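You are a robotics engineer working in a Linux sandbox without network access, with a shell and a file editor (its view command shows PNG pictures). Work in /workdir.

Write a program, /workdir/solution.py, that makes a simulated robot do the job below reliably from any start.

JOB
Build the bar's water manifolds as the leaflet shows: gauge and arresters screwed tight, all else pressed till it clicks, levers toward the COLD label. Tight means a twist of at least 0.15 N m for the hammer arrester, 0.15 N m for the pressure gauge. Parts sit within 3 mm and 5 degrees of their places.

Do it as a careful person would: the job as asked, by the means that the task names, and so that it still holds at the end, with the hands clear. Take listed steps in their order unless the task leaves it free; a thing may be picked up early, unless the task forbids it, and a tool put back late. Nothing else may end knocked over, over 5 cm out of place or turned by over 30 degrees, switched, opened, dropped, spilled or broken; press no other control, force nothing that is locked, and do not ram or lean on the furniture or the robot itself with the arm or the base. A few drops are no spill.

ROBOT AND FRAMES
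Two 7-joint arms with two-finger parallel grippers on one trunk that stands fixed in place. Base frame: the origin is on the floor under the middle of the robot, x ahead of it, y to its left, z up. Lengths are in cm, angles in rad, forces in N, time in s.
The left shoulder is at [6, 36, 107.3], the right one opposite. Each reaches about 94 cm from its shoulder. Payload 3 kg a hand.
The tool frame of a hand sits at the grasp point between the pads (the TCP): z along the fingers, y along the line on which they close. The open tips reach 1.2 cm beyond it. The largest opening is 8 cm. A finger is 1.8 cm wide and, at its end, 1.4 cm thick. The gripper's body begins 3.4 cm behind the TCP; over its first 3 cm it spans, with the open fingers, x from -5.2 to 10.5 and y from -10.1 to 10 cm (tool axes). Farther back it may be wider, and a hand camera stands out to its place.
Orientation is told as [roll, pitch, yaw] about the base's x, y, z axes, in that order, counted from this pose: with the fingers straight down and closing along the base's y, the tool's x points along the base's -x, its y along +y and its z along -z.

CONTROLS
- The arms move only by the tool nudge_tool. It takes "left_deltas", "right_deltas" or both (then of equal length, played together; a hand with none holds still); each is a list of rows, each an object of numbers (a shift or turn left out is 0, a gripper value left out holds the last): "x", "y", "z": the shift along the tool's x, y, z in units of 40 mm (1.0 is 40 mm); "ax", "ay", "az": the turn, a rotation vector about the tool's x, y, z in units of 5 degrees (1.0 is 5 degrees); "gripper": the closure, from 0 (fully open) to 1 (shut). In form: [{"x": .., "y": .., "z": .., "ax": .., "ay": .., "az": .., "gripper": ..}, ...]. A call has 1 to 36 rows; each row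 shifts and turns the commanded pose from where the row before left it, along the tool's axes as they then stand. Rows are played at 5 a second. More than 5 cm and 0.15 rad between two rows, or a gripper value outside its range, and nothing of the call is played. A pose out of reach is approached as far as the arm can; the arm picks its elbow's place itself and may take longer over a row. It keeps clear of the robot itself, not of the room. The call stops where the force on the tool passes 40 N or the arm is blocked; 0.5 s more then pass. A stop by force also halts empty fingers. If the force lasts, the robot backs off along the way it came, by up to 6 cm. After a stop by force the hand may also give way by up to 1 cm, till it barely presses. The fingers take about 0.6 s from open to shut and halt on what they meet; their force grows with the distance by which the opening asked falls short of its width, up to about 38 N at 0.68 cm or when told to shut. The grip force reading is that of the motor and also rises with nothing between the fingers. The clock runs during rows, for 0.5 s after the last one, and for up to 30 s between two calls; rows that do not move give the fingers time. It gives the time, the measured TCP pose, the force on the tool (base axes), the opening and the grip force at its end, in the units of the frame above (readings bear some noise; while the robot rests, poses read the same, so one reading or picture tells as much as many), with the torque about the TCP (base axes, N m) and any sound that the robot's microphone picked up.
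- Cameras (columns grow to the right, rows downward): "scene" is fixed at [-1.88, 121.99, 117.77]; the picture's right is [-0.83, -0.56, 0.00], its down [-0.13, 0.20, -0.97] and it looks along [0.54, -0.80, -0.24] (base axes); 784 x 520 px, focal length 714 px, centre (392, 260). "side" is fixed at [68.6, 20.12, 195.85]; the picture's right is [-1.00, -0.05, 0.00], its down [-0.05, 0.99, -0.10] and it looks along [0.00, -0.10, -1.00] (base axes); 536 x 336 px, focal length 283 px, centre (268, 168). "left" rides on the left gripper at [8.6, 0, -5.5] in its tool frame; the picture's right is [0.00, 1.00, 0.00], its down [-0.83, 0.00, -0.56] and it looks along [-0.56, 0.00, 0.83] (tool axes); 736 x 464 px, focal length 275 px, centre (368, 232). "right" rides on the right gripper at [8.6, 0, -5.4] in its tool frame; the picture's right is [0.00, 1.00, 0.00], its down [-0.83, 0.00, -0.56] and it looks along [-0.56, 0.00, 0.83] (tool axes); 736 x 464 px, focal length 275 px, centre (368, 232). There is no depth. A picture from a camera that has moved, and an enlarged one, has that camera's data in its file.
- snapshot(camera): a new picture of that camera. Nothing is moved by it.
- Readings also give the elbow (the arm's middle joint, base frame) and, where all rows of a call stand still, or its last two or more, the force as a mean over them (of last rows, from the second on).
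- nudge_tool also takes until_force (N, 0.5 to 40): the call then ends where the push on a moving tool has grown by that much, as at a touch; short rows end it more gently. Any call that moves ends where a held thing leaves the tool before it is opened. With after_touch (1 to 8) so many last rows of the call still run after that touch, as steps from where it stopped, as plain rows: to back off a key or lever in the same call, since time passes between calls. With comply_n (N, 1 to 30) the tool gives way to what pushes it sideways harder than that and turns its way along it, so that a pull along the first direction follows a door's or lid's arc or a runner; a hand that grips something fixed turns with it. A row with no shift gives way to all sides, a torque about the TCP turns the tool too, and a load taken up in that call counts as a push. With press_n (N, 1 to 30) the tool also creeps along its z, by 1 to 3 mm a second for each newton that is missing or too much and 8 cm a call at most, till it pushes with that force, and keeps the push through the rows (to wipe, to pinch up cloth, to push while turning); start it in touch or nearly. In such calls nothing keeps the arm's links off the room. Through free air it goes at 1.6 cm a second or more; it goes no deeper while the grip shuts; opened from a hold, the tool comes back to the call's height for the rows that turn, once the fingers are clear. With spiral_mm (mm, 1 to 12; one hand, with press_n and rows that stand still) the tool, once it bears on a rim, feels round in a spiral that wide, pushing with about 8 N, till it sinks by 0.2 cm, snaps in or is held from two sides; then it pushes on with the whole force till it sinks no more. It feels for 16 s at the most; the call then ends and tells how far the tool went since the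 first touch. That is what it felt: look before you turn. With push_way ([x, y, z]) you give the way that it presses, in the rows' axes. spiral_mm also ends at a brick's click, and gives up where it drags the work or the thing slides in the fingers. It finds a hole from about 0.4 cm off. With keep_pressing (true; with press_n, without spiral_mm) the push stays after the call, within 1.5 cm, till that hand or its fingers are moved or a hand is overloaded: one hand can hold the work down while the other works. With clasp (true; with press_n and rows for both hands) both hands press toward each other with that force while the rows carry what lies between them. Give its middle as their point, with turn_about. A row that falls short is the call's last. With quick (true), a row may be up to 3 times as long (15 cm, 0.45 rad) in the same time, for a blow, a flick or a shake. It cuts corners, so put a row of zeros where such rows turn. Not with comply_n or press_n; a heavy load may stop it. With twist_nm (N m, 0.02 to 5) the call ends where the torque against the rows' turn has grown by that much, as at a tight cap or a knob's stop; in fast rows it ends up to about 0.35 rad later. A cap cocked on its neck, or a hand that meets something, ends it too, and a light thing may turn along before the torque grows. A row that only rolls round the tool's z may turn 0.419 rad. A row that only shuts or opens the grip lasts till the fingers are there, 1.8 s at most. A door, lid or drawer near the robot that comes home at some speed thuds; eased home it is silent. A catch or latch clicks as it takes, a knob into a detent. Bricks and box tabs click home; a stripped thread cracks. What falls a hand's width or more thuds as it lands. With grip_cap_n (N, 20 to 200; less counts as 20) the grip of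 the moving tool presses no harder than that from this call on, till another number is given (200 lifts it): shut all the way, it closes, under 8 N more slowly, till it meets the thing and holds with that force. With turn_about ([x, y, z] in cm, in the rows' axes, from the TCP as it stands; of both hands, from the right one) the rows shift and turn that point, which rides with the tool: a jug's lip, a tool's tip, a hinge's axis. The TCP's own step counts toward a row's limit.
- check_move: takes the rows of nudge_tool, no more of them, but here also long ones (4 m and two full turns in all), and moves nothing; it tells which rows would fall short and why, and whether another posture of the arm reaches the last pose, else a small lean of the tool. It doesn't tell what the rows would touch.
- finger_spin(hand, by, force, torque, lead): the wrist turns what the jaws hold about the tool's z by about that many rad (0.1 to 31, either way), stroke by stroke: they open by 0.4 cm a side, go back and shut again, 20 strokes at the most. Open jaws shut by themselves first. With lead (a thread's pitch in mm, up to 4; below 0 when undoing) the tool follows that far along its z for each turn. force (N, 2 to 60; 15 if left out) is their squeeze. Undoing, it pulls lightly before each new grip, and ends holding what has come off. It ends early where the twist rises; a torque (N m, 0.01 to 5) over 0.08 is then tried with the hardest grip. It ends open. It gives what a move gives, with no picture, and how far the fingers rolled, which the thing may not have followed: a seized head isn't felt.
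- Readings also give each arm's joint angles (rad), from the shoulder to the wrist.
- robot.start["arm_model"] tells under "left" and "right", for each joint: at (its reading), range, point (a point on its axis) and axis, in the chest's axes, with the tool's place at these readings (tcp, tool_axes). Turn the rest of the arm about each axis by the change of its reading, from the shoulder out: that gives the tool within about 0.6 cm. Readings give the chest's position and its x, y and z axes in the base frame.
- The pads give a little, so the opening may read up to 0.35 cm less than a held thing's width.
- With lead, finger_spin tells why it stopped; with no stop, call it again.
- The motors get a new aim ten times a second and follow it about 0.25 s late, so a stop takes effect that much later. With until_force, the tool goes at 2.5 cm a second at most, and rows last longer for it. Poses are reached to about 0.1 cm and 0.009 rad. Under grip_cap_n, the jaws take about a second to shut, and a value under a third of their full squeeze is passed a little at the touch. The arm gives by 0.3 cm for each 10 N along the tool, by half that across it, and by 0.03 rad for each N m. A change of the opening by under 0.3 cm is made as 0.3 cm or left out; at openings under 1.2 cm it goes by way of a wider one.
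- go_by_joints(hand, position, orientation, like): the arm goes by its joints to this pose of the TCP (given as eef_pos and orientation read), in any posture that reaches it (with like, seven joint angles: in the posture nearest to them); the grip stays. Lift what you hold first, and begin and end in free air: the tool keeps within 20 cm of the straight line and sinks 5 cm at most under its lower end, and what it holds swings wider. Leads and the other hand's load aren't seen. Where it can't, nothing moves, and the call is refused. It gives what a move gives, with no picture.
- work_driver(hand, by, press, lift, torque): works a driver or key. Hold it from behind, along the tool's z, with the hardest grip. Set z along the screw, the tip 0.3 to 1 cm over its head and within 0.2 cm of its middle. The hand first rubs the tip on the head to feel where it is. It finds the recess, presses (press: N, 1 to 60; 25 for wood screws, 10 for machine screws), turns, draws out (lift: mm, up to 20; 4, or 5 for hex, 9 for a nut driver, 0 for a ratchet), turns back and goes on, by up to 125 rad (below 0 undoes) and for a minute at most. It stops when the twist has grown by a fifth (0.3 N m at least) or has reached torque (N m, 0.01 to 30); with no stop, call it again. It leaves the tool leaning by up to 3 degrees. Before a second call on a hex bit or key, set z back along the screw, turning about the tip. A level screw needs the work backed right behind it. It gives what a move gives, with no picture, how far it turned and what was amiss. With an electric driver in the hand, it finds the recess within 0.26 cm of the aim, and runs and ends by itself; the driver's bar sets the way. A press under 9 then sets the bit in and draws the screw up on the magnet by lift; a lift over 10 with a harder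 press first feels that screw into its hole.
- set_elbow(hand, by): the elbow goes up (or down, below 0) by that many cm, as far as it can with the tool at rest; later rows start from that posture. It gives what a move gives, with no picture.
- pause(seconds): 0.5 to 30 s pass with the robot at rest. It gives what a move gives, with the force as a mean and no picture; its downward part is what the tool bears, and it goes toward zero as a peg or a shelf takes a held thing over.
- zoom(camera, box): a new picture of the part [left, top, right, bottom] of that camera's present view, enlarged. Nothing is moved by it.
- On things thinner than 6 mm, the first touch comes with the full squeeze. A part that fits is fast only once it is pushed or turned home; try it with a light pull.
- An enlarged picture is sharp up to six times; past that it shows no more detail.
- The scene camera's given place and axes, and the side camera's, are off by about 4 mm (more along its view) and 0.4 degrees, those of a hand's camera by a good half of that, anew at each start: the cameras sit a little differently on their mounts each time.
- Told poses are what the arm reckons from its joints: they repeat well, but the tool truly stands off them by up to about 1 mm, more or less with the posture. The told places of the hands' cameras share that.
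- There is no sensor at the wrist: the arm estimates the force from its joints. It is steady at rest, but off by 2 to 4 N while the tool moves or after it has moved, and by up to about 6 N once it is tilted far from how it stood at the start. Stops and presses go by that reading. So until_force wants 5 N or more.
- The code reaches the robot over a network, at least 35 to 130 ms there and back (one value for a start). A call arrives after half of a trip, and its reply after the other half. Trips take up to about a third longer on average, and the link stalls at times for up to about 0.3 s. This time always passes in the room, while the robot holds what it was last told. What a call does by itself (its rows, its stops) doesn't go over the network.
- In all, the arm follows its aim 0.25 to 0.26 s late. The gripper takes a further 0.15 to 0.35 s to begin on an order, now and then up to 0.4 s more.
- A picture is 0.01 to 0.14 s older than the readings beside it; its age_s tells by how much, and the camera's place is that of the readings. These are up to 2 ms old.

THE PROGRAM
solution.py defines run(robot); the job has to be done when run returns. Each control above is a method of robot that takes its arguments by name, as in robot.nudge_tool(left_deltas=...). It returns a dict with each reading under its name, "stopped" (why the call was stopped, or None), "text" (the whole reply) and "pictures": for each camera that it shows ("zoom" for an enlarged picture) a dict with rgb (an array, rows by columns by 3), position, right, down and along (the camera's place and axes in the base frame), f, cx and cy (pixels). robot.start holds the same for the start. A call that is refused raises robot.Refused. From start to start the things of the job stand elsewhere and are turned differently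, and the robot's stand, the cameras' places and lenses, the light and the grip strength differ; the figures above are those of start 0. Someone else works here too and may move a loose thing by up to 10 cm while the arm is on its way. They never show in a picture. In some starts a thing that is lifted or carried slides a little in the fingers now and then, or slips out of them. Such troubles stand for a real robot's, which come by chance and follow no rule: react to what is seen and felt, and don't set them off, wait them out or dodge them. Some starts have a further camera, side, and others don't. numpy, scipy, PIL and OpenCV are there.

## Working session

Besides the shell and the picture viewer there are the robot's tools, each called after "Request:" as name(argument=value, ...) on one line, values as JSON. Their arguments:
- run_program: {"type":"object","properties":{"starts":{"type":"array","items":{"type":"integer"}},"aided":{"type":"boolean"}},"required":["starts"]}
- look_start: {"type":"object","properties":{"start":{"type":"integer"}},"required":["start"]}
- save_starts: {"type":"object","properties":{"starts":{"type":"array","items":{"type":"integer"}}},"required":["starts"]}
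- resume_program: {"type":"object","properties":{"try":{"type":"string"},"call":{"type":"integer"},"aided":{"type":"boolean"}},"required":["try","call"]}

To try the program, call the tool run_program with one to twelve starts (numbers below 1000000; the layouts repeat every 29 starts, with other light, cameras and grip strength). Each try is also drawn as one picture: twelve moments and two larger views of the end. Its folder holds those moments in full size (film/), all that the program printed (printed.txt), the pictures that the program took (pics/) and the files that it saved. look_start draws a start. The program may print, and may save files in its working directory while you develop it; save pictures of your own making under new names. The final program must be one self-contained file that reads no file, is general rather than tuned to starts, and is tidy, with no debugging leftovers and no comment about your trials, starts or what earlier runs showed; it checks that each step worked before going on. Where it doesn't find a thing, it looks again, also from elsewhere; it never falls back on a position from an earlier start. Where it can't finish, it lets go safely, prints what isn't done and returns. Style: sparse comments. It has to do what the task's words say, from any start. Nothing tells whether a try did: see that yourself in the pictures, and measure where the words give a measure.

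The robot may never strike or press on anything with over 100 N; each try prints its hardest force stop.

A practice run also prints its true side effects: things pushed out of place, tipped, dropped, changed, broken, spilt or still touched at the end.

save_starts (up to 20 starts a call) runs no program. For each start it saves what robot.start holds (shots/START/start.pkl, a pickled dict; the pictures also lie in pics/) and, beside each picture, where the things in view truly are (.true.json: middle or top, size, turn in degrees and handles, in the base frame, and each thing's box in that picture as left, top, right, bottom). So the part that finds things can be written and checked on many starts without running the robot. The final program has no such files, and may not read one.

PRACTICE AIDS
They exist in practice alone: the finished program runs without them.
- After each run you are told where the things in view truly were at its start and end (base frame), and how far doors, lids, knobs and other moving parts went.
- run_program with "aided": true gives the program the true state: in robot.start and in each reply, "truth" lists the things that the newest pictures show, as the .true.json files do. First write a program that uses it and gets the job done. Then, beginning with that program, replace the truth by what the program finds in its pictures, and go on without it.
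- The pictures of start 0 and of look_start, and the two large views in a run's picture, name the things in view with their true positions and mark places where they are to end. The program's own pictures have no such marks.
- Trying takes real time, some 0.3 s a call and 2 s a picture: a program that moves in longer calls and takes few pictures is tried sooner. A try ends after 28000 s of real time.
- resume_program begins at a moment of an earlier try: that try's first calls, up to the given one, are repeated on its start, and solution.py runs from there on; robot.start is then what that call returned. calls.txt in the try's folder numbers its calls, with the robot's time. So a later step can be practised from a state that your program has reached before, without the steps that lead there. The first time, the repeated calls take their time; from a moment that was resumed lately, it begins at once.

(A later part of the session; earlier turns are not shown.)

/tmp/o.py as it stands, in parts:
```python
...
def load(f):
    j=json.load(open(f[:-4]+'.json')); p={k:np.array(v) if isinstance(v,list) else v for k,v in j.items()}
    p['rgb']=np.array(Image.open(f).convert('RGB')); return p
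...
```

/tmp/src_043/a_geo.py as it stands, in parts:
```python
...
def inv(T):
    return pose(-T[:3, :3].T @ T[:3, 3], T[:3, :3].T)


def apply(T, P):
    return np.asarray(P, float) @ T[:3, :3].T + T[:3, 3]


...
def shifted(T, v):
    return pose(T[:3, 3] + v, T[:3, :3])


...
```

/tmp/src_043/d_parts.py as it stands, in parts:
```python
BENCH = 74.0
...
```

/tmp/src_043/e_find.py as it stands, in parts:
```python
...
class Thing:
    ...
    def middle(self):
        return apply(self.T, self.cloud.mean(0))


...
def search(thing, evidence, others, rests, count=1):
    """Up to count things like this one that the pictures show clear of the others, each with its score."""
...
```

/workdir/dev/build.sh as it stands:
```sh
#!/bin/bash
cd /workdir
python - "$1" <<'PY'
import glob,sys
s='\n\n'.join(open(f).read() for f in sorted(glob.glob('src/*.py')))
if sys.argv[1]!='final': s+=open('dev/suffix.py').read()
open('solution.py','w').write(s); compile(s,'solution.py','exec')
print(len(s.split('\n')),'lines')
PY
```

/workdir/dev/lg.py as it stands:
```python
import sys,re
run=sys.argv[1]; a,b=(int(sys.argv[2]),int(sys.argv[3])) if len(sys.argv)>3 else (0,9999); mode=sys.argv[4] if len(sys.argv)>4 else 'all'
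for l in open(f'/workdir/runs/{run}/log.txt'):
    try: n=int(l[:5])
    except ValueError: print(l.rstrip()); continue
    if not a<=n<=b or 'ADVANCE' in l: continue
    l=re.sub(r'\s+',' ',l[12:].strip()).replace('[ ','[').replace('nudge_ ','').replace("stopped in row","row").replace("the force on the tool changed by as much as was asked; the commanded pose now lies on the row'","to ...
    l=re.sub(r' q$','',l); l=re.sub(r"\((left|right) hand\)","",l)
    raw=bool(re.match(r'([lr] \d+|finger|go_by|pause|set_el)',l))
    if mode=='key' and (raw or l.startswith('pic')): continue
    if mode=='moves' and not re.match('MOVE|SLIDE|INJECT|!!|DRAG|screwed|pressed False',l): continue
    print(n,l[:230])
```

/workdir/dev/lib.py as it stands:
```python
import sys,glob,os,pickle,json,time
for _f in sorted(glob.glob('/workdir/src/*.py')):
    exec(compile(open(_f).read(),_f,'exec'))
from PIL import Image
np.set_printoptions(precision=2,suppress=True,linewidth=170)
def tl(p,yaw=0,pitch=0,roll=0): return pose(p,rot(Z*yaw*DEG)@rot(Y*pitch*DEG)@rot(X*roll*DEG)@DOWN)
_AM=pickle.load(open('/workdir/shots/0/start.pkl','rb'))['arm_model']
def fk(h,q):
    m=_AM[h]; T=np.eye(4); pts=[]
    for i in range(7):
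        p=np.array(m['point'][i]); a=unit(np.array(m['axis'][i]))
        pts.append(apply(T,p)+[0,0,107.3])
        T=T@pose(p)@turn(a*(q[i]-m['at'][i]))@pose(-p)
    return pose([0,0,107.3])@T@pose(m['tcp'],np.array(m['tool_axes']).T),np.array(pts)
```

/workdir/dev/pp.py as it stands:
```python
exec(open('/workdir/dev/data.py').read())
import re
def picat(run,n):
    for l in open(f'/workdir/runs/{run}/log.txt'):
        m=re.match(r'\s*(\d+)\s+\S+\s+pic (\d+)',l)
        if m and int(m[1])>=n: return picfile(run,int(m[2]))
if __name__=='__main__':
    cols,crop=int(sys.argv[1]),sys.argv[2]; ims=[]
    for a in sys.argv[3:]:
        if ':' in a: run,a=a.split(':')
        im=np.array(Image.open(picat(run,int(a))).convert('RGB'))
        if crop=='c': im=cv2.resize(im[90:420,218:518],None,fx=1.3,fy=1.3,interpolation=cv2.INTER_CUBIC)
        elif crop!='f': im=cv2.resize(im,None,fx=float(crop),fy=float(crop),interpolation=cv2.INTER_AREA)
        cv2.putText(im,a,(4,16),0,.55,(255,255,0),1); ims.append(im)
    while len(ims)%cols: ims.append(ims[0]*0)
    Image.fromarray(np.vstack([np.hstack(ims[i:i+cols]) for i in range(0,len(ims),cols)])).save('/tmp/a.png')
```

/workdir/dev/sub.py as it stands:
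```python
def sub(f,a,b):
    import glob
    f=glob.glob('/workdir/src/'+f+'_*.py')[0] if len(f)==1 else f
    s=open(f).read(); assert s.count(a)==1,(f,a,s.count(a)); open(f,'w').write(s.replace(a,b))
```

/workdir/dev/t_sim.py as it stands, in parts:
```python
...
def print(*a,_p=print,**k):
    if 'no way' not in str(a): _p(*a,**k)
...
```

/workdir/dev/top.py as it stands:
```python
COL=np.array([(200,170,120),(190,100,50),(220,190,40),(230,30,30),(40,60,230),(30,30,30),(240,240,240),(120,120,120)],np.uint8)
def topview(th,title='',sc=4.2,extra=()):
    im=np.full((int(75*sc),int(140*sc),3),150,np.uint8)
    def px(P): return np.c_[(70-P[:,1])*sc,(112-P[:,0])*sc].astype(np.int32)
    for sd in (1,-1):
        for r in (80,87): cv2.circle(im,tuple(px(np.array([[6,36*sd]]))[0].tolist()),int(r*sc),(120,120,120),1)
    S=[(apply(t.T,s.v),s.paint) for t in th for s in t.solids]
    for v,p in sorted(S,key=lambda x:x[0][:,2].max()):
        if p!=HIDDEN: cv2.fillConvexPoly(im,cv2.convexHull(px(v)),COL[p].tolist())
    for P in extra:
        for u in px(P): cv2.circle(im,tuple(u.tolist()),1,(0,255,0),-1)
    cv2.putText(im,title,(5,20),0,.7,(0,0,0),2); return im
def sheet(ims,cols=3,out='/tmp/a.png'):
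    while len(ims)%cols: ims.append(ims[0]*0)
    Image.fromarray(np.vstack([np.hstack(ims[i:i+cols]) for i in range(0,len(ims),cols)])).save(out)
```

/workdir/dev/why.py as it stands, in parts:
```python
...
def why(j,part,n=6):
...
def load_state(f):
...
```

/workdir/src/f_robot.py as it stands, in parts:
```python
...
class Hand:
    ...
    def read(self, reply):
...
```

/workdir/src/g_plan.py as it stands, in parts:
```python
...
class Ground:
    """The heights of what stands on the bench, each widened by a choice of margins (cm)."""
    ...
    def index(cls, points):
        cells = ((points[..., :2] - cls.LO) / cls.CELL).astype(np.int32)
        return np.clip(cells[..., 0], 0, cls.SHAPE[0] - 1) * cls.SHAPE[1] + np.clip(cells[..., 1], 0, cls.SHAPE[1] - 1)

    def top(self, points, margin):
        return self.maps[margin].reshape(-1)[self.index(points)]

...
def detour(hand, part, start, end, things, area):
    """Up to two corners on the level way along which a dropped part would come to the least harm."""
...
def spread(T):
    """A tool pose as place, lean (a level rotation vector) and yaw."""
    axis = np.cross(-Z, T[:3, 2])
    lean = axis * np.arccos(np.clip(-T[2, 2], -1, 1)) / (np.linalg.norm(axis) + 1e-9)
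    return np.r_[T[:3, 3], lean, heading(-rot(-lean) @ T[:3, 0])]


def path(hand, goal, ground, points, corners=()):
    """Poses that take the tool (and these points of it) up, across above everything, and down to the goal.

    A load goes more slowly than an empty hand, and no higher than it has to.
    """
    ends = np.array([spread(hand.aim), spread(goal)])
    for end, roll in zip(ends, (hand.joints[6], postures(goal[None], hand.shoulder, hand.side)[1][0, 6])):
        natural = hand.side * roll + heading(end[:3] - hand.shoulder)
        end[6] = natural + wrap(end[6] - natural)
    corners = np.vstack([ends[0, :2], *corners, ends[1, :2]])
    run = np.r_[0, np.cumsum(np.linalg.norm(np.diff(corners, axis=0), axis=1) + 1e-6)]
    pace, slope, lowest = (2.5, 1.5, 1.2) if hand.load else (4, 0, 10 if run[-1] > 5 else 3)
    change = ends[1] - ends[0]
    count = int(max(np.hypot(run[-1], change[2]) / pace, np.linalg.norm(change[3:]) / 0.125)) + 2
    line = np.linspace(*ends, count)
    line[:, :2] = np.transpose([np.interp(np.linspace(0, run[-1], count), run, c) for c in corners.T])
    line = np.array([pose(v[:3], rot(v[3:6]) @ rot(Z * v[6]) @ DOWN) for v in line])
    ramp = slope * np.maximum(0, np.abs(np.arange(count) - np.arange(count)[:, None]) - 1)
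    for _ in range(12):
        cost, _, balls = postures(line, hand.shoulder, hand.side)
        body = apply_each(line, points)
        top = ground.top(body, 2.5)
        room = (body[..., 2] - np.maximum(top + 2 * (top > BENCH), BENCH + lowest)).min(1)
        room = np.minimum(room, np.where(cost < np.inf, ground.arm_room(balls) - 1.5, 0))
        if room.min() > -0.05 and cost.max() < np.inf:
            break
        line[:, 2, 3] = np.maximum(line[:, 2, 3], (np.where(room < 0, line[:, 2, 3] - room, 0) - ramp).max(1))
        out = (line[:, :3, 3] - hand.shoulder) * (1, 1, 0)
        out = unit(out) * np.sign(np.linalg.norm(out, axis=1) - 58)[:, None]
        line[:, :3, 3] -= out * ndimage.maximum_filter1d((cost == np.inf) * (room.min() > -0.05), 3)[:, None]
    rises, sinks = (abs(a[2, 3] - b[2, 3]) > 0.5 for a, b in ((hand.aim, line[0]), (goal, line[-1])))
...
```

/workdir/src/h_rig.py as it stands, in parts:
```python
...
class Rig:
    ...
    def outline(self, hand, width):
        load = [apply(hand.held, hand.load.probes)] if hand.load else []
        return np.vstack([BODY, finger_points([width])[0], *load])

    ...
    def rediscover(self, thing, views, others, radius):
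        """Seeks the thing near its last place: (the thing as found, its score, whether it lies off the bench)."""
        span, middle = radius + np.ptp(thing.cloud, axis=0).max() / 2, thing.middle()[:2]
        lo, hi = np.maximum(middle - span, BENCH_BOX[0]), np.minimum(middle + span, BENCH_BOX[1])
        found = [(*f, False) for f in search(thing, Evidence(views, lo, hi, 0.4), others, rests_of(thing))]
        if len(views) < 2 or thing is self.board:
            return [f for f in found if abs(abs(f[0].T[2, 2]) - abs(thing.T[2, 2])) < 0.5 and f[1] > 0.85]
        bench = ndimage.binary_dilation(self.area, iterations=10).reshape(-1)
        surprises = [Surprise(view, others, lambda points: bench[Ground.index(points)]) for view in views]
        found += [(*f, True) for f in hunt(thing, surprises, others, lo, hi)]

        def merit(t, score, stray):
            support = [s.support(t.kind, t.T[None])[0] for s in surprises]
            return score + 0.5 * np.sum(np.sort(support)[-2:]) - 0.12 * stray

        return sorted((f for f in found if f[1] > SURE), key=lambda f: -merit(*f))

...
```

View /tmp/a.png

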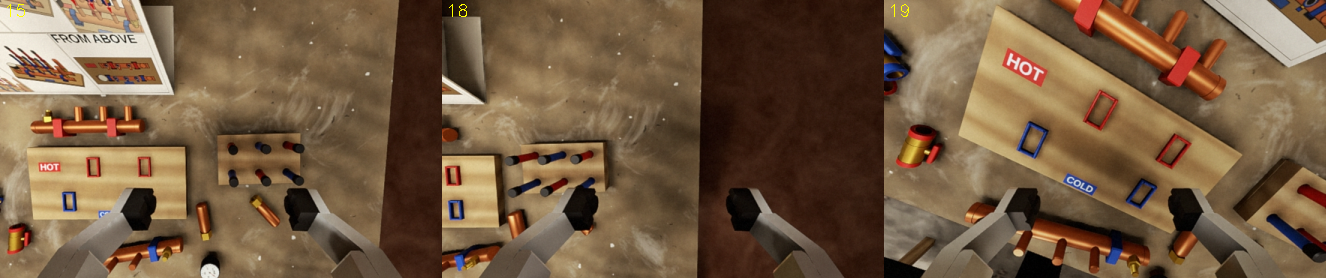

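```bash
cd /workdir; cat > dev/pivot.py <<'E'
import sys,glob,re,numpy as np
n=0
for g in sys.argv[1:]:
  for f in sorted(glob.glob('/workdir/runs/'+g+'/log.txt')):
    cur=None
    for l in open(f):
        if ' MOVE ' in l: cur=l.strip() if 'manifold' in l else None; first=True; n+=bool(cur) and 'lean 0>0' not in l
        elif cur and 'in hand' in l:
            v=re.findall(r'\[([^\]]*)\]',l); r=np.array(v[1].split(),float)
            if first and np.abs(r).max()>4: print(f.split('/')[-2],re.sub(r' +',' ',cur)[:130],r)
            first=False
print(n)
E
python dev/pivot.py '035*' '036*' '04[2356]*'; grep -H "locate" runs/04[2356]*/log.txt | python -c "
import sys,re,numpy as np
for l in sys.stdin:
    m=re.search(r'moved \[([^\]]*)\]',l); v=np.array(m[1].split(),float)
    if np.hypot(*v[:2])>1.5: print(re.sub(r' +',' ',l.split('/')[1]+' '+l.split('txt:')[1][:5]+re.search(r'locate (.*?) \[',l)[1]),v[:2].round(1))
" > /tmp/moved.txt; wc -l /tmp/moved.txt; python dev/pp.py 3 0.6 046_start108:38 046_start108:44 046_start108:48 >/dev/null
```

```text
035_start41 47 108.1 MOVE left hot manifold [83.72 9.09 75.8 ] -> [ 54.83 -15.09 74. ] lean 24>66 skew 0 cost 7.3 [-7.32  5.87  3.72]
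035_start43 132 286.4 MOVE left hot manifold [53.93 21.92 75.8 ] -> [58.91 59.17 74. ] lean 18>72 skew 0 cost 6.6 [ 4.89 13.36 -2.5 ]
035_start50 31 74.5 MOVE left hot manifold [85.05 13.26 75.8 ] -> [69.2 61.51 75.8 ] lean 30>30 skew 0 cost 10.8 [-0.2  13.61 -0.13]
042_start79 31 73.7 MOVE left hot manifold [84.99 13.28 75.8 ] -> [69.2 61.51 75.8 ] lean 30>30 skew 0 cost 10.8 [ 0.04 19.08 -0.28]
045_start101 133 287.0 MOVE left hot manifold [54.01 21.93 75.8 ] -> [58.91 59.17 74. ] lean 18>72 skew 0 cost 6.6 [-0.38 10.19  0.09]
045_start92 46 112.2 MOVE left hot manifold [89.61 47.75 75.8 ] -> [68.91 57.17 74. ] lean 42>48 skew 0 cost 6.3 [5.36 0.45 4.59]
045_start99 48 111.1 MOVE left hot manifold [83.69 9.2 75.8 ] -> [67.23 37.6 74. ] lean 24>66 skew 0 cost 6.3 [-9.91 11.28  5.4 ]
046_start108 29 69.8 MOVE left hot manifold [85.02 13.45 75.8 ] -> [69.2 61.51 75.8 ] lean 30>30 skew 0 cost 10.7 [-0.52 13.14 -0.3 ]
121
56 /tmp/moved.txt
```

View /tmp/a.png

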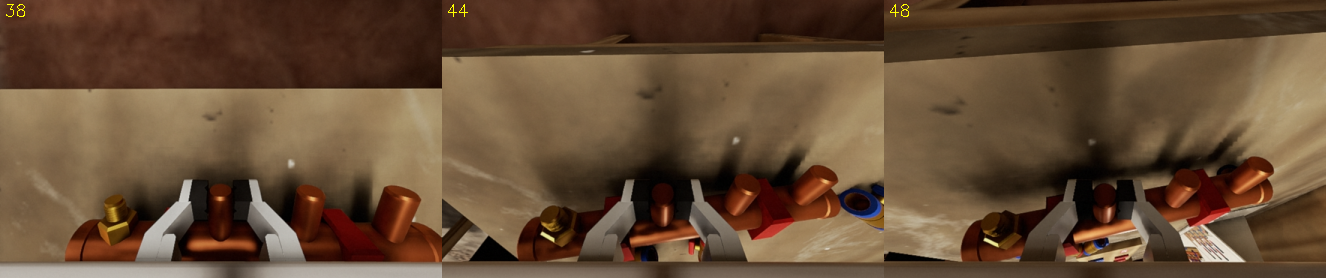

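```bash
cd /workdir; grep -E "start(79|108|99|101|92) " /tmp/moved.txt; grep -h "locate" runs/035_start50/log.txt | grep -E "LOST|moved \[ *-?[0-9]{2}|moved \[[^ ]* +-?[0-9]{2}" | cut -c1-170 | head; cat > /tmp/q.py <<'E'
exec(open('/workdir/dev/lib.py').read())
exec(open('/workdir/dev/t_state.py').read().split('\nfor ')[0].split("exec(open('/workdir/dev/lib.py').read())")[-1])
E
cat dev/t_state.py | cut -c1-250; grep -n "probes" src/*.py | head -4; sed -n 36,40p runs/046_start108/calls.txt | cut -c1-200
```

```text
042_start79 62 cold valve [-2.6 17.6]
045_start92 162 arrester [-5.3  7.2]
045_start92 301 cold valve [-4.5  1.6]
046_start108 58 cold valve [-1. 16.]
 105  221.8    locate cold valve [0.01, 0.56, 0.81, 0.45] LOST [87.23 44.23 75.18] moved [0. 0. 0.] 0.0 TRUE [2.21 9.94 0.  ] tilt 90/90
 118  248.8    locate hot valve [0.0, 0.27] LOST [69.3  53.77 75.18] moved [0. 0. 0.] 0.0 TRUE [-8.56 -3.43  0.  ] tilt 90/90
 124  262.9    locate hot valve [0.0, 1.13, 0.54, 0.42, 1.15, 1.12, 1.18, 1.13]  [57.03 68.8  75.18] moved [-12.58  14.81   0.  ] 91.5 TRUE [-0.1   0.07  0.  ] tilt 90/90
import sys; _b=sys.argv[1:]; sys.argv=sys.argv[:1]
exec(open('/workdir/dev/why.py').read().split("if __name__")[0])
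for a in _b:
    run,n=a.split(':'); j=load_state(f'/workdir/runs/{run}/state_{n}.pkl'); t=time.time(); j.build()
    print(a,'moves',j.n,'%.0fs'%(time.time()-t),{a:len(b) for a,b in j.open.items() if b} or 'DONE','|',', '.join(j.log),flush=True)
src/e_find.py:32:        self.cloud, self.probes = surface(kind)
src/e_find.py:42:        self.probes = np.vstack([self.probes, apply(seat, part.probes[::3])])
src/e_find.py:120:    points = apply(thing.T, thing.probes)
src/e_find.py:154:        points = apply(inv(other.T) @ thing.T, thing.probes)
36 91.2 s nudge_tool
37 97.5 s nudge_tool
38 97.6 s snapshot
39 99.5 s nudge_tool
40 99.5 s snapshot
```

```bash
cd /workdir; sed -n 1,30p dev/why.py | cut -c1-220; sed -n 1,22p dev/t_plan.py | cut -c1-200; sed -n 20,45p src/e_find.py; ls runs/046_start108/film | head -20
```

```text
import sys
_a=sys.argv[1:]; sys.argv=sys.argv[:1]
exec(open('/workdir/dev/t_sim.py').read()); exec(open('/workdir/dev/top.py').read())
class Stop(Exception): pass
def why(j,part,n=6):
    things=j.others(part); bare,ground=Ground(things),Ground(things+[part]); rows=[]
    for poses, some in (variants(part), grips(part)), (variants(part)[:1], far_grips(part.family)):
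        for T,g in product(poses,some):
            G=nudged(T@g.tool,np.r_[0,0,0,Z*g.skew])
            if not sensible(T@g.tool): continue
            for h in j.hands:
                c,q,b=postures(G[None],h.shoulder,h.side)
                if c[0]<np.inf:
                    r=[bare.room(apply(G,finger_points([opening(g)])[0]),.25)-.1,ground.room(apply(G,BODY),.75)-.45,ground.arm_room(b)[0]-.5]
                    rows.append((min(r),h.name[0],'lean %.0f roll %.0f skew %.0f w %.1f strain %.1f'%(np.arccos(-G[2,2])/DEG,np.arcsin(G[2,1])/DEG,g.skew/DEG,g.width,c[0]),G[:3,3].round(1),np.round(r,1)))
    print(' ',part.kind,part.middle(),'dist',[round(float(distances(h,part.middle())),1) for h in j.hands],'reachable grips',len(rows))
    for r in sorted(rows,key=lambda r:-r[0])[:n]: print('    ',*r[1:])
def load_state(f):
    st=pickle.load(open(f,'rb')); j=SimJob(0); j.n=0
    j.things=[Thing(k,T) for k,T,_ in st['things']]
    j.strays={t for t,x in zip(j.things,st.get('strays',())) if x}
    j.leaflet,j.board,j.rack=(next(t for t in j.things if t.kind==k) for k in ('leaflet','board','rack'))
    j.area=np.unpackbits(st['area'])[:Ground.SHAPE[0]*Ground.SHAPE[1]].reshape(Ground.SHAPE)>0
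    for k,idx in st['done'].items():
        for i in idx: j.board.add(Thing(k),SEATS[k][i])
        j.open[k]=[s for i,s in enumerate(SEATS[k]) if i not in idx]
    return j
if __name__=='__main__':
  ims=[]
  for s in _a:
exec(open('/workdir/dev/data.py').read())
class FH:
    def __init__(s,name): s.name=name; s.side=1 if name=='left' else -1; s.shoulder=np.add(_AM[name]['point'][0],[0,0,107.3])
hands=[FH('left'),FH('right')]
def world(s):
    f,m=pickle.load(open(f'/workdir/dev/found{s}.pkl','rb')); th=[]
    for k,T in f:
        if k=='full rack':
            th.append(Thing('rack',T)); th+=[Thing(('cold' if p==BLUE else 'hot')+' stub',T@at) for p,at in HOLES]
        else: th.append(Thing(k,T))
    return th
def area_of(th):
    P=np.vstack([apply(t.T,t.cloud[::5]) for t in th]); P=P[P[:,2]<BENCH+5]
    m=np.zeros(Ground.SHAPE,np.uint8); cv2.fillConvexPoly(m,cv2.convexHull(((P[:,:2]-Ground.LO)/Ground.CELL).astype(np.int32)[:,::-1].copy()),1); return m>0
def desc(m):
    g=m.goal@inv(m.held)
    return '%s %s lean %.0f>%.0f to %s cost %.1f'%(m.hand.name[0],m.part.kind,np.arccos(-m.grasp[2,2])/DEG,np.arccos(-g[2,2])/DEG,m.goal[:3,3].round(0),m.cost)
if __name__=='__main__':
  print({k:(len(v),sum(g.fits for g in v)) for k,v in GRIPS.items()})
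  for s in map(int,sys.argv[1:]):
    th=world(s); area=area_of(th); board=th[1]
    for p in th[2:]:
    return points[chosen], paints[chosen]


@lru_cache
def surface(kind):
    points, paints = scan(SOLIDS[kind], np.eye(4), 0.25, [X, -X, Y, -Y, Z, -Z])
    return points, choose(points, paints, 90)[0]


class Thing:
    def __init__(self, kind, T=np.eye(4)):
        self.kind, self.family, self.solids, self.T = kind, kind.split()[-1], SOLIDS[kind], T
        self.cloud, self.probes = surface(kind)

    def at(self, T):
        other = copy(self)
        other.T = T
        return other

    def add(self, part, seat):
        self.solids = self.solids + [Solid(s.rings, s.paint, seat) for s in part.solids]
        self.cloud = np.vstack([self.cloud, apply(seat, part.cloud)])
        self.probes = np.vstack([self.probes, apply(seat, part.probes[::3])])

    def middle(self):
        return apply(self.T, self.cloud.mean(0))
00_0s.png
01_33s.png
02_90s.png
03_121s.png
04_172s.png
05_219s.png
06_311s.png
07_493s.png
08_839s.png
09_1043s.png
10_1358s.png
11_1422s.png
```

```bash
cd /workdir; cat > /tmp/q.py <<'E'
import sys; sys.argv=sys.argv[:1]
exec(open('/workdir/dev/why.py').read().split("if __name__")[0])
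j=load_state('/workdir/runs/046_start108/state_29.pkl')
M=pickle.load(open('/workdir/runs/046_start108/meas.pkl','rb'))[0]
part=[t for t in j.things if t.kind=='hot manifold'][0]; h=j.hands[0]
h.held=M['held']; h.load=part; j.things.remove(part)
h.aim=shifted(part.T@inv(h.held),Z*1.5); h.joints=np.array([0.05,1.32,0.32,0.94,-0.81,0.48,-2.41]); h.pose=h.aim
goal=M['pose']; pts=j.outline(h,1.53); g=Ground(j.things)
c=detour(h,part,h.aim[:2,3],goal[:2,3],j.things,j.area); print(c)
W=path(h,goal,g,pts,c)
for T in W:
    P=apply(T@h.held,part.cloud); top=g.top(P,0.75); over=top>BENCH+.1
    print(T[:3,3].round(1),'low %.1f'%P[:,2].min(),'room %.1f'%((P[:,2]-top)[over].min() if over.any() else 99),spread(T)[3:].round(2), (T@h.held)[:3,0].round(2))
print([(t.kind,t.middle().round(0).tolist(),apply(t.T,t.cloud)[:,2].max().round(1)) for t in j.things if t.family=='valve'])
E
python /tmp/q.py
```

```text
[[85. 20.]
 [75. 60.]]
[88.5 15.8 80.1] low 77.8 room 99.0 [ 0.01 -0.52  0.   -3.13] [-0.01  1.    0.  ]
[88.5 15.8 80.1] low 77.8 room 99.0 [ 0.01 -0.52  0.   -3.13] [-0.01  1.    0.  ]
[86.9 17.7 80.2] low 77.9 room 2.1 [ 0.03 -0.5   0.   -3.06] [-0.07  1.   -0.01]
[85.4 19.5 80.2] low 78.0 room 2.2 [ 0.05 -0.48  0.   -3.  ] [-0.13  0.99 -0.02]
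[84.6 21.7 80.2] low 78.0 room 2.2 [ 0.07 -0.46  0.   -2.94] [-0.19  0.98 -0.02]
[84.  24.1 80.2] low 78.0 room 2.2 [ 0.09 -0.44  0.   -2.88] [-0.25  0.97 -0.03]
[83.4 26.4 80.1] low 77.9 room 2.2 [ 0.11 -0.42  0.   -2.82] [-0.31  0.95 -0.03]
[82.8 28.7 79.9] low 77.8 room 2.4 [ 0.13 -0.4   0.   -2.75] [-0.37  0.93 -0.03]
[82.2 31.1 79.9] low 77.8 room 2.6 [ 0.15 -0.38  0.   -2.69] [-0.43  0.9  -0.03]
[81.6 33.4 79.8] low 77.7 room 2.5 [ 0.17 -0.35  0.   -2.63] [-0.49  0.87 -0.02]
[81.1 35.8 79.9] low 77.8 room 2.6 [ 0.19 -0.33  0.   -2.57] [-0.54  0.84 -0.02]
[80.5 38.1 79.9] low 77.9 room 2.4 [ 0.21 -0.31  0.   -2.51] [-0.59  0.81 -0.01]
[79.9 40.4 79.9] low 77.9 room 3.9 [ 0.23 -0.29  0.   -2.44] [-0.64  0.77 -0.01]
[79.3 42.8 79.8] low 77.9 room 99.0 [ 0.26 -0.27  0.   -2.38] [-0.69  0.72 -0.  ]
[78.7 45.1 79.8] low 77.8 room 3.9 [ 0.28 -0.25  0.   -2.32] [-0.73  0.68  0.01]
[78.1 47.4 80.4] low 78.3 room 2.5 [ 0.3  -0.23  0.   -2.26] [-0.78  0.63  0.01]
[77.6 49.8 80.5] low 78.4 room 2.5 [ 0.32 -0.21  0.   -2.19] [-0.81  0.58  0.02]
[77.  52.1 80.5] low 78.4 room 1.9 [ 0.34 -0.18  0.   -2.13] [-0.85  0.53  0.02]
[76.4 54.4 80.5] low 78.3 room 2.2 [ 0.36 -0.16  0.   -2.07] [-0.88  0.47  0.03]
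[75.8 56.8 80.5] low 78.3 room 2.2 [ 0.38 -0.14  0.   -2.01] [-0.91  0.42  0.03]
[75.2 59.1 80.5] low 78.1 room 2.1 [ 0.4  -0.12  0.   -1.95] [-0.93  0.36  0.03]
[73.8 60.8 80.5] low 78.1 room 2.1 [ 0.42 -0.1   0.   -1.88] [-0.95  0.3   0.03]
[71.8 62.2 80.5] low 78.1 room 2.6 [ 0.44 -0.08  0.   -1.82] [-0.97  0.24  0.03]
[69.8 63.6 80.4] low 78.0 room 99.0 [ 0.46 -0.06  0.   -1.76] [-0.98  0.18  0.03]
[67.8 64.9 80.1] low 77.7 room 99.0 [ 0.48 -0.04  0.   -1.7 ] [-0.99  0.12  0.02]
[65.8 66.3 79. ] low 76.6 room 99.0 [ 0.5  -0.01  0.   -1.64] [-1.    0.06  0.02]
[63.8 67.6 77.7] low 75.3 room 99.0 [ 0.52  0.01 -0.   -1.57] [-1.    0.    0.01]
[63.8 67.6 77.7] low 75.3 room 99.0 [ 0.52  0.01 -0.   -1.57] [-1.    0.    0.01]
[('cold valve', [87.0, 44.0, 75.0], np.float64(76.5)), ('cold valve', [60.0, 51.0, 75.0], np.float64(76.5)), ('cold valve', [68.0, 40.0, 75.0], np.float64(76.5)), ('hot valve', [69.0, 54.0, 75.0], np.float64(76.5)), ('hot valve', [63.0, 41.0, 75.0], np.float64(76.5)), ('hot valve', [58.0, 33.0, 75.0], np.float64(76.5))]
```

View /workdir/runs/046_start108/film/02_90s.png

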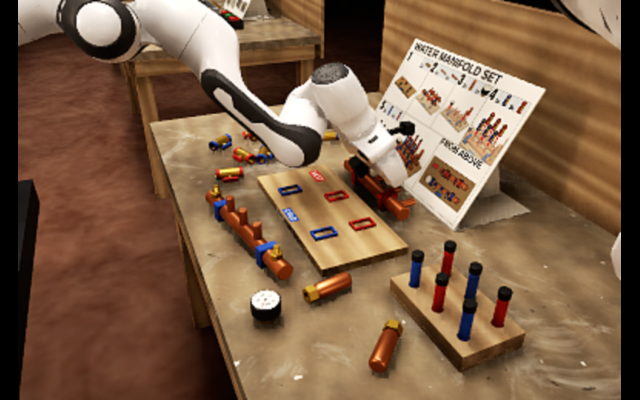

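```bash
cd /workdir; cat > dev/swept.py <<'E'
import sys,glob,re,numpy as np
for g in sys.argv[1:]:
  for f in sorted(glob.glob('/workdir/runs/'+g+'/log.txt')):
    ev=[]; slipped=[]
    for l in open(f):
        if 'slipped' in l: slipped.append((int(l[:4]),re.search(r'the (.*) slipped',l)[1]))
        m=re.search(r'locate (.*?) \[.*\] .*\[([^\]]*)\] moved \[([^\]]*)\]',l)
        if m:
            v=np.array(m[3].split(),float); n=int(l[:4])
            if np.hypot(*v[:2])>1.5 and not any(k==m[1] and 0<=n-c<45 for c,k in slipped): ev.append('%d %s %s by %.0f%s'%(n,m[1],np.array(m[2].split(),float)[:2].round(),np.hypot(*v[:2]),' (after slip)'*any(0<=n-c<45 for c,k in slipped)))
    if ev: print(f.split('/')[-2],'; '.join(ev))
E
python dev/swept.py '04[2356]*' | cut -c1-260
```

```text
042_start286 103 gauge [ 60. -35.] by 7
042_start71 148 arrester [ 67. -39.] by 2
042_start74 119 arrester [ 53. -45.] by 6
042_start76 112 arrester [ 52. -36.] by 7
042_start79 62 cold valve [85. 62.] by 18
043_start84 73 hot manifold [83. 45.] by 6; 75 hot manifold [81. 45.] by 2
045_start82 35 cold manifold [53. -7.] by 7
045_start93 120 gauge [ 41. -29.] by 12; 155 gauge [ 57. -26.] by 17
045_start96 64 cold manifold [ 53. -14.] by 6
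046_start102 34 cold manifold [59.  4.] by 7
046_start108 58 cold valve [86. 60.] by 16
046_start109 48 cold manifold [55. -3.] by 8
```

```bash
cd /workdir; python dev/lg.py 045_start93 112 165 all | cut -c1-190 | grep -v " pic "; grep "find gauge" runs/045_start93/log.txt
```

```text
112 r 4 [69.53, -5.77, 85.15] F [2.3, -0.1, -1.2] w 3.02
113 r 9 {uf: 9} [69.61, -5.72, 81.03] F [0.1, 0.1, 0.3] w 3.02 q [0.52 0.82 -0.08 1.54 0.08 0.8 0.41]
114 r 1 [69.58, -5.68, 81.1] F [0.0, 2.6, 0.6] w 1.58
115 r 8 [63.76, -3.95, 81.01] F [3.6, -1.2, -1.1] w 1.58
116 r 1 [63.77, -3.96, 81.01] F [0.6, 1.2, -1.1] w 3.08
117 r 3 [63.57, -3.76, 85.61] F [0.2, 1.5, -1.8] w 3.08
118 locate board [1.1] [67.74 -4.88 76.13] moved [0.13 -0.4 0. ] 3.8 TRUE [-0.13 0.19 0.05] tilt 0/0
118 MOVE right gauge [51.64 -33.67 76.25] -> [64.83 8.07 80.4 ] lean 0>0 skew 0 cost 0.0
119 r 21 [51.67, -33.67, 81.88] F [-0.2, -0.1, 0.1] w 8.0 q [-0.14 0.26 0.17 2.53 -0.12 0.36 -2.07]
120 locate gauge [0.09, 0.99, 0.97, 0.53, 0.72] [40.72 -28.86 75.49] moved [-10.93 4.81 3.74] 180.0 TRUE none
120 !! the gauge has been moved
120 MOVE right arrester [56.22 -44.46 75.28] -> [64. -52. 74.] lean 42>48 skew 0 cost 3.3
121 r 36 [56.68, -46.84, 80.75] F [1.1, 0.0, -0.2] w 8.0 q [-0.28 0.59 -0.11 1.98 0.72 1.16 0.49]
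122 r 1 [56.64, -46.85, 80.74] F [1.2, -0.3, -0.6] w 8.0
123 locate arrester [1.03] [56.11 -44.51 75.28] moved [-0.07 -0.05 0. ] 0.5 TRUE [33.09 9.09 0.02] tilt 90/90
124 r 4 [56.52, -47.02, 79.7] F [-0.1, 0.4, 0.4] w 4.01
125 r 9 {uf: 9} [56.53, -46.97, 75.71] F [-0.8, 0.4, 0.0] w 4.01 q [-0.3 0.7 -0.09 1.95 0.76 1.1 0.43]
126 r 1 [56.52, -46.97, 75.72] F [-0.9, -0.2, 0.0] w 2.51
127 r 1 [56.49, -46.95, 76.37] F [0.6, 1.0, -2.2] w 2.51
128 r 1 [56.49, -47.01, 77.17] F [1.1, -0.1, -2.0] w 2.51
129 r 32 [64.23, -52.37, 82.14] F [-0.1, 0.1, -1.5] w 2.51 q [-0.69 0.98 0.38 1.31 0.18 1.57 -2.52]
130 in hand 0.53x150 0.62x152 0.70x150 0.67x153 [0. -0.07 -0. ] [0.31 0.02 0.03] TRUE [25. 16.63 -4.31] tilt 90/0
131 r 4 {uf: 10} [64.0, -52.32, 81.27] F [1.1, 0.6, -2.4] w 2.51
132 r 7 {uf: 5} [64.04, -52.29, 80.68] F [0.8, 0.8, -0.2] w 2.51 q STOP row 6 : touchs line, as far along as t
132 lower: height 0.08
133 r 1 [64.07, -52.36, 80.69] F [0.2, 0.5, -0.7] w 4.01
134 r 3 [64.04, -52.43, 85.22] F [1.5, -0.3, -1.9] w 4.01
134 MOVE right arrester [63.89 -51.97 78.12] -> [71.04 -16.85 80.4 ] lean 0>0 skew 0 cost 0.0
135 r 36 [63.96, -52.0, 85.59] F [1.6, 1.6, -0.8] w 8.0 q [0.05 0.49 -0.33 2.02 0.26 0.67 1.12]
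136 locate arrester [1.07] [63.72 -52.06 78.12] moved [-0.17 -0.1 0. ] 0.0 TRUE [25.48 16.66 -2.8 ] tilt 90/0
137 r 4 [63.58, -52.12, 84.59] F [0.7, 0.7, 0.1] w 4.01
138 r 9 {uf: 9} [63.68, -52.14, 80.54] F [1.6, 2.0, -0.7] w 4.01 q [0.03 0.59 -0.29 2.02 0.3 0.57 1.1 ]
139 r 1 [63.7, -52.14, 80.54] F [1.8, 1.8, -0.8] w 2.55
140 r 1 [63.66, -52.15, 81.24] F [2.8, 2.2, -0.2] w 2.55
141 r 1 [63.63, -52.19, 82.03] F [0.8, 1.2, 0.5] w 2.55
142 r 26 [70.98, -16.77, 89.75] F [0.4, 0.6, -1.7] w 2.55 q [0.48 0.6 -0.22 1.68 0.16 0.88 1.57]
143 in hand 0.57x119 0.50x128 0.43x135 0.55x127 0.60x122 0.52x128 0.47x135 0.50x120 [-0.08 -0.06 -0.01] [0.77 0.01 -0.18] TRUE [18.2 -18.57 -11.99] tilt 90/1
143 locate gauge [0.0, 0.54] LOST [40.72 -28.86 75.49] moved [0. 0. 0.] 0.0 TRUE none
143 locate board [1.24] [67.58 -4.78 76.13] moved [-0.16 0.09 0. ] 0.0 TRUE [0.03 0.1 0.05] tilt 0/0
144 r 4 {uf: 10} [70.8, -16.68, 88.74] F [-0.8, 0.1, -2.2] w 2.55
145 r 13 {uf: 6} [70.82, -16.75, 87.64] F [0.3, 0.0, -0.6] w 2.55 q [0.48 0.62 -0.21 1.71 0.17 0.82 1.57] STOP row 10 : touchs line, as far along as
145 lower: height 0.65
145 entered: height 0.65 off [-0.14 -0.09]
146 finger r 0 {'by': 31, 'force': 25, 'torque': 0.3, 'lead': 1.75} [70.82, -16.73, 87.28] F [-0.4, -0.9, -0.9] w 4.03 q {'fingers rolled': 16.232, 'strokes': 6}
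147 finger r 0 {'by': 31, 'force': 25, 'torque': 0.3, 'lead': 1.75} [70.81, -16.73, 87.1] F [0.1, 0.9, -1.2] w 3.95 q {'fingers rolled': 8.57, 'strokes': 5} STOP the twist at the wrist rose 
147 screwed True height 0.11
148 r 1 [70.81, -16.73, 87.09] F [0.1, 0.9, -1.1] w 5.45
149 r 3 [70.76, -16.75, 91.63] F [1.2, -0.4, -0.5] w 5.45
150 r 33 [46.82, -28.81, 91.07] F [-0.6, 0.7, 1.2] w 8.0 q [-0.03 -0.11 0.21 2.67 0.04 0.57 -3. ]
152 r 15 [40.53, -26.17, 91.91] F [1.7, 0.4, -1.3] w 8.0 q [-0.15 -0.19 0.62 2.69 -0.47 0.91 -0.78]
154 r 15 [43.38, -28.71, 91.9] F [0.4, 0.8, -2.3] w 8.0 q [-0.29 0.05 0.44 2.4 0.06 1.21 0.13]
155 locate gauge [0.29, 0.94, 0.45, 0.31, 0.99, 0.98, 0.96, 0.97] STRAY [56.98 -25.76 76.4 ] moved [16.31 3.16 -3.58] 178.0 TRUE none
156 r 23 [62.3, -28.83, 90.97] F [0.6, 0.1, 0.2] w 8.0 q [-0.5 0.35 0.63 2.14 -0.29 0.74 -2.29]
158 r 14 [53.68, -30.93, 90.97] F [1.9, 0.2, -0.2] w 8.0 q [-0.38 0.07 0.48 2.47 -0.07 0.61 -0.89]
160 r 14 [51.69, -22.55, 91.07] F [0.1, -0.2, -1.2] w 8.0 q [-0.19 0.06 0.47 2.47 -0.04 0.62 0.85]
161 locate gauge [0.86, 0.94, 0.55, 0.56, 0.66, 0.95, 0.95, 0.94, 0.96] [57. -25.96 76.25] moved [-0.02 -0.26 -0.16] 2.0 TRUE none
161 MOVE right gauge [57. -25.96 76.25] -> [64.66 8.16 80.4 ] lean 0>0 skew 0 cost 0.1
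162 r 10 [56.96, -26.01, 81.94] F [1.6, 1.1, -0.9] w 8.0 q [-0.1 0.39 0.27 2.32 -0.24 0.46 1.72]
163 locate gauge [1.18] [56.8 -25.96 76.25] moved [-0.2 0. 0. ] 0.0 TRUE none
164 r 4 [56.78, -25.94, 80.88] F [0.5, 0.7, 0.1] w 6.0
165 r 9 {uf: 9} [56.81, -25.97, 76.9] F [1.6, 1.5, 0.2] w 6.0 q [-0.05 0.52 0.2 2.29 -0.29 0.36 1.76]
  31   76.5    find gauge [1.01, 0.58, 0.59, 0.59] [[51.6, -33.7, 76.2]]
```

```bash
cd /workdir; cat > /tmp/e.py <<'E'
exec(open('/workdir/dev/sub.py').read())
sub('g','''    A load goes more slowly than an empty hand, and no higher than it has to.
''','''    A load goes more slowly than an empty hand, and no higher than it has to; a manifold on its side may swing down.
''')
sub('g','''    change = ends[1] - ends[0]
''','''    on_side = max((T @ hand.held)[2, 2] for T in (hand.aim, goal)) < 0.5
    margin = 5.5 if hand.load and hand.load.family == "manifold" and on_side else 2
    change = ends[1] - ends[0]
''')
sub('g','np.maximum(top + 2 * (top > BENCH), BENCH + lowest)','np.maximum(top + margin * (top > BENCH), BENCH + lowest)')
sub('h','''        if len(views) < 2 or thing is self.board:
            return [f for f in found if abs(abs(f[0].T[2, 2]) - abs(thing.T[2, 2])) < 0.5 and f[1] > 0.85]
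        bench = ndimage.binary_dilation(self.area, iterations=10).reshape(-1)
''','''        bench = ndimage.binary_dilation(self.area, iterations=10).reshape(-1)
        if len(views) < 2 or thing is self.board:
            found = [f for f in found if f[1] > 0.85 and bench[Ground.index(f[0].middle())]]
            return [f for f in found if abs(abs(f[0].T[2, 2]) - abs(thing.T[2, 2])) < 0.5]
''')
E
python /tmp/e.py; python /tmp/q.py | awk 'NR>2 && NR%3==0' | cut -c1-60; dev/build.sh; awk 'length>120{print FILENAME": "FNR}' src/*.py; python -c "
exec(open('/workdir/dev/lib.py').read()); print(Ground.index(np.array([50.,3,4])))"
```

```text
[88.5 15.8 83.6] low 81.3 room 99.0 [ 0.01 -0.52  0.   -3.13
[85.4 19.5 83.7] low 81.5 room 5.7 [ 0.05 -0.48  0.   -3.  ]
[83.4 26.4 83.6] low 81.4 room 5.7 [ 0.11 -0.42  0.   -2.82]
[81.6 33.4 83.3] low 81.2 room 6.0 [ 0.17 -0.35  0.   -2.63]
[79.9 40.4 83.4] low 81.4 room 7.4 [ 0.23 -0.29  0.   -2.44]
[78.1 47.4 83.9] low 81.8 room 6.0 [ 0.3  -0.23  0.   -2.26]
[76.4 54.4 84. ] low 81.8 room 5.7 [ 0.36 -0.16  0.   -2.07]
[73.8 60.8 84. ] low 81.6 room 5.6 [ 0.42 -0.1   0.   -1.88]
[67.8 64.9 83.6] low 81.2 room 99.0 [ 0.48 -0.04  0.   -1.7 
[63.8 67.6 81. ] low 78.6 room 99.0 [ 0.52  0.01 -0.   -1.57
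[('cold valve', [87.0, 44.0, 75.0], np.float64(76.5)), ('col
2180 lines
118772
```

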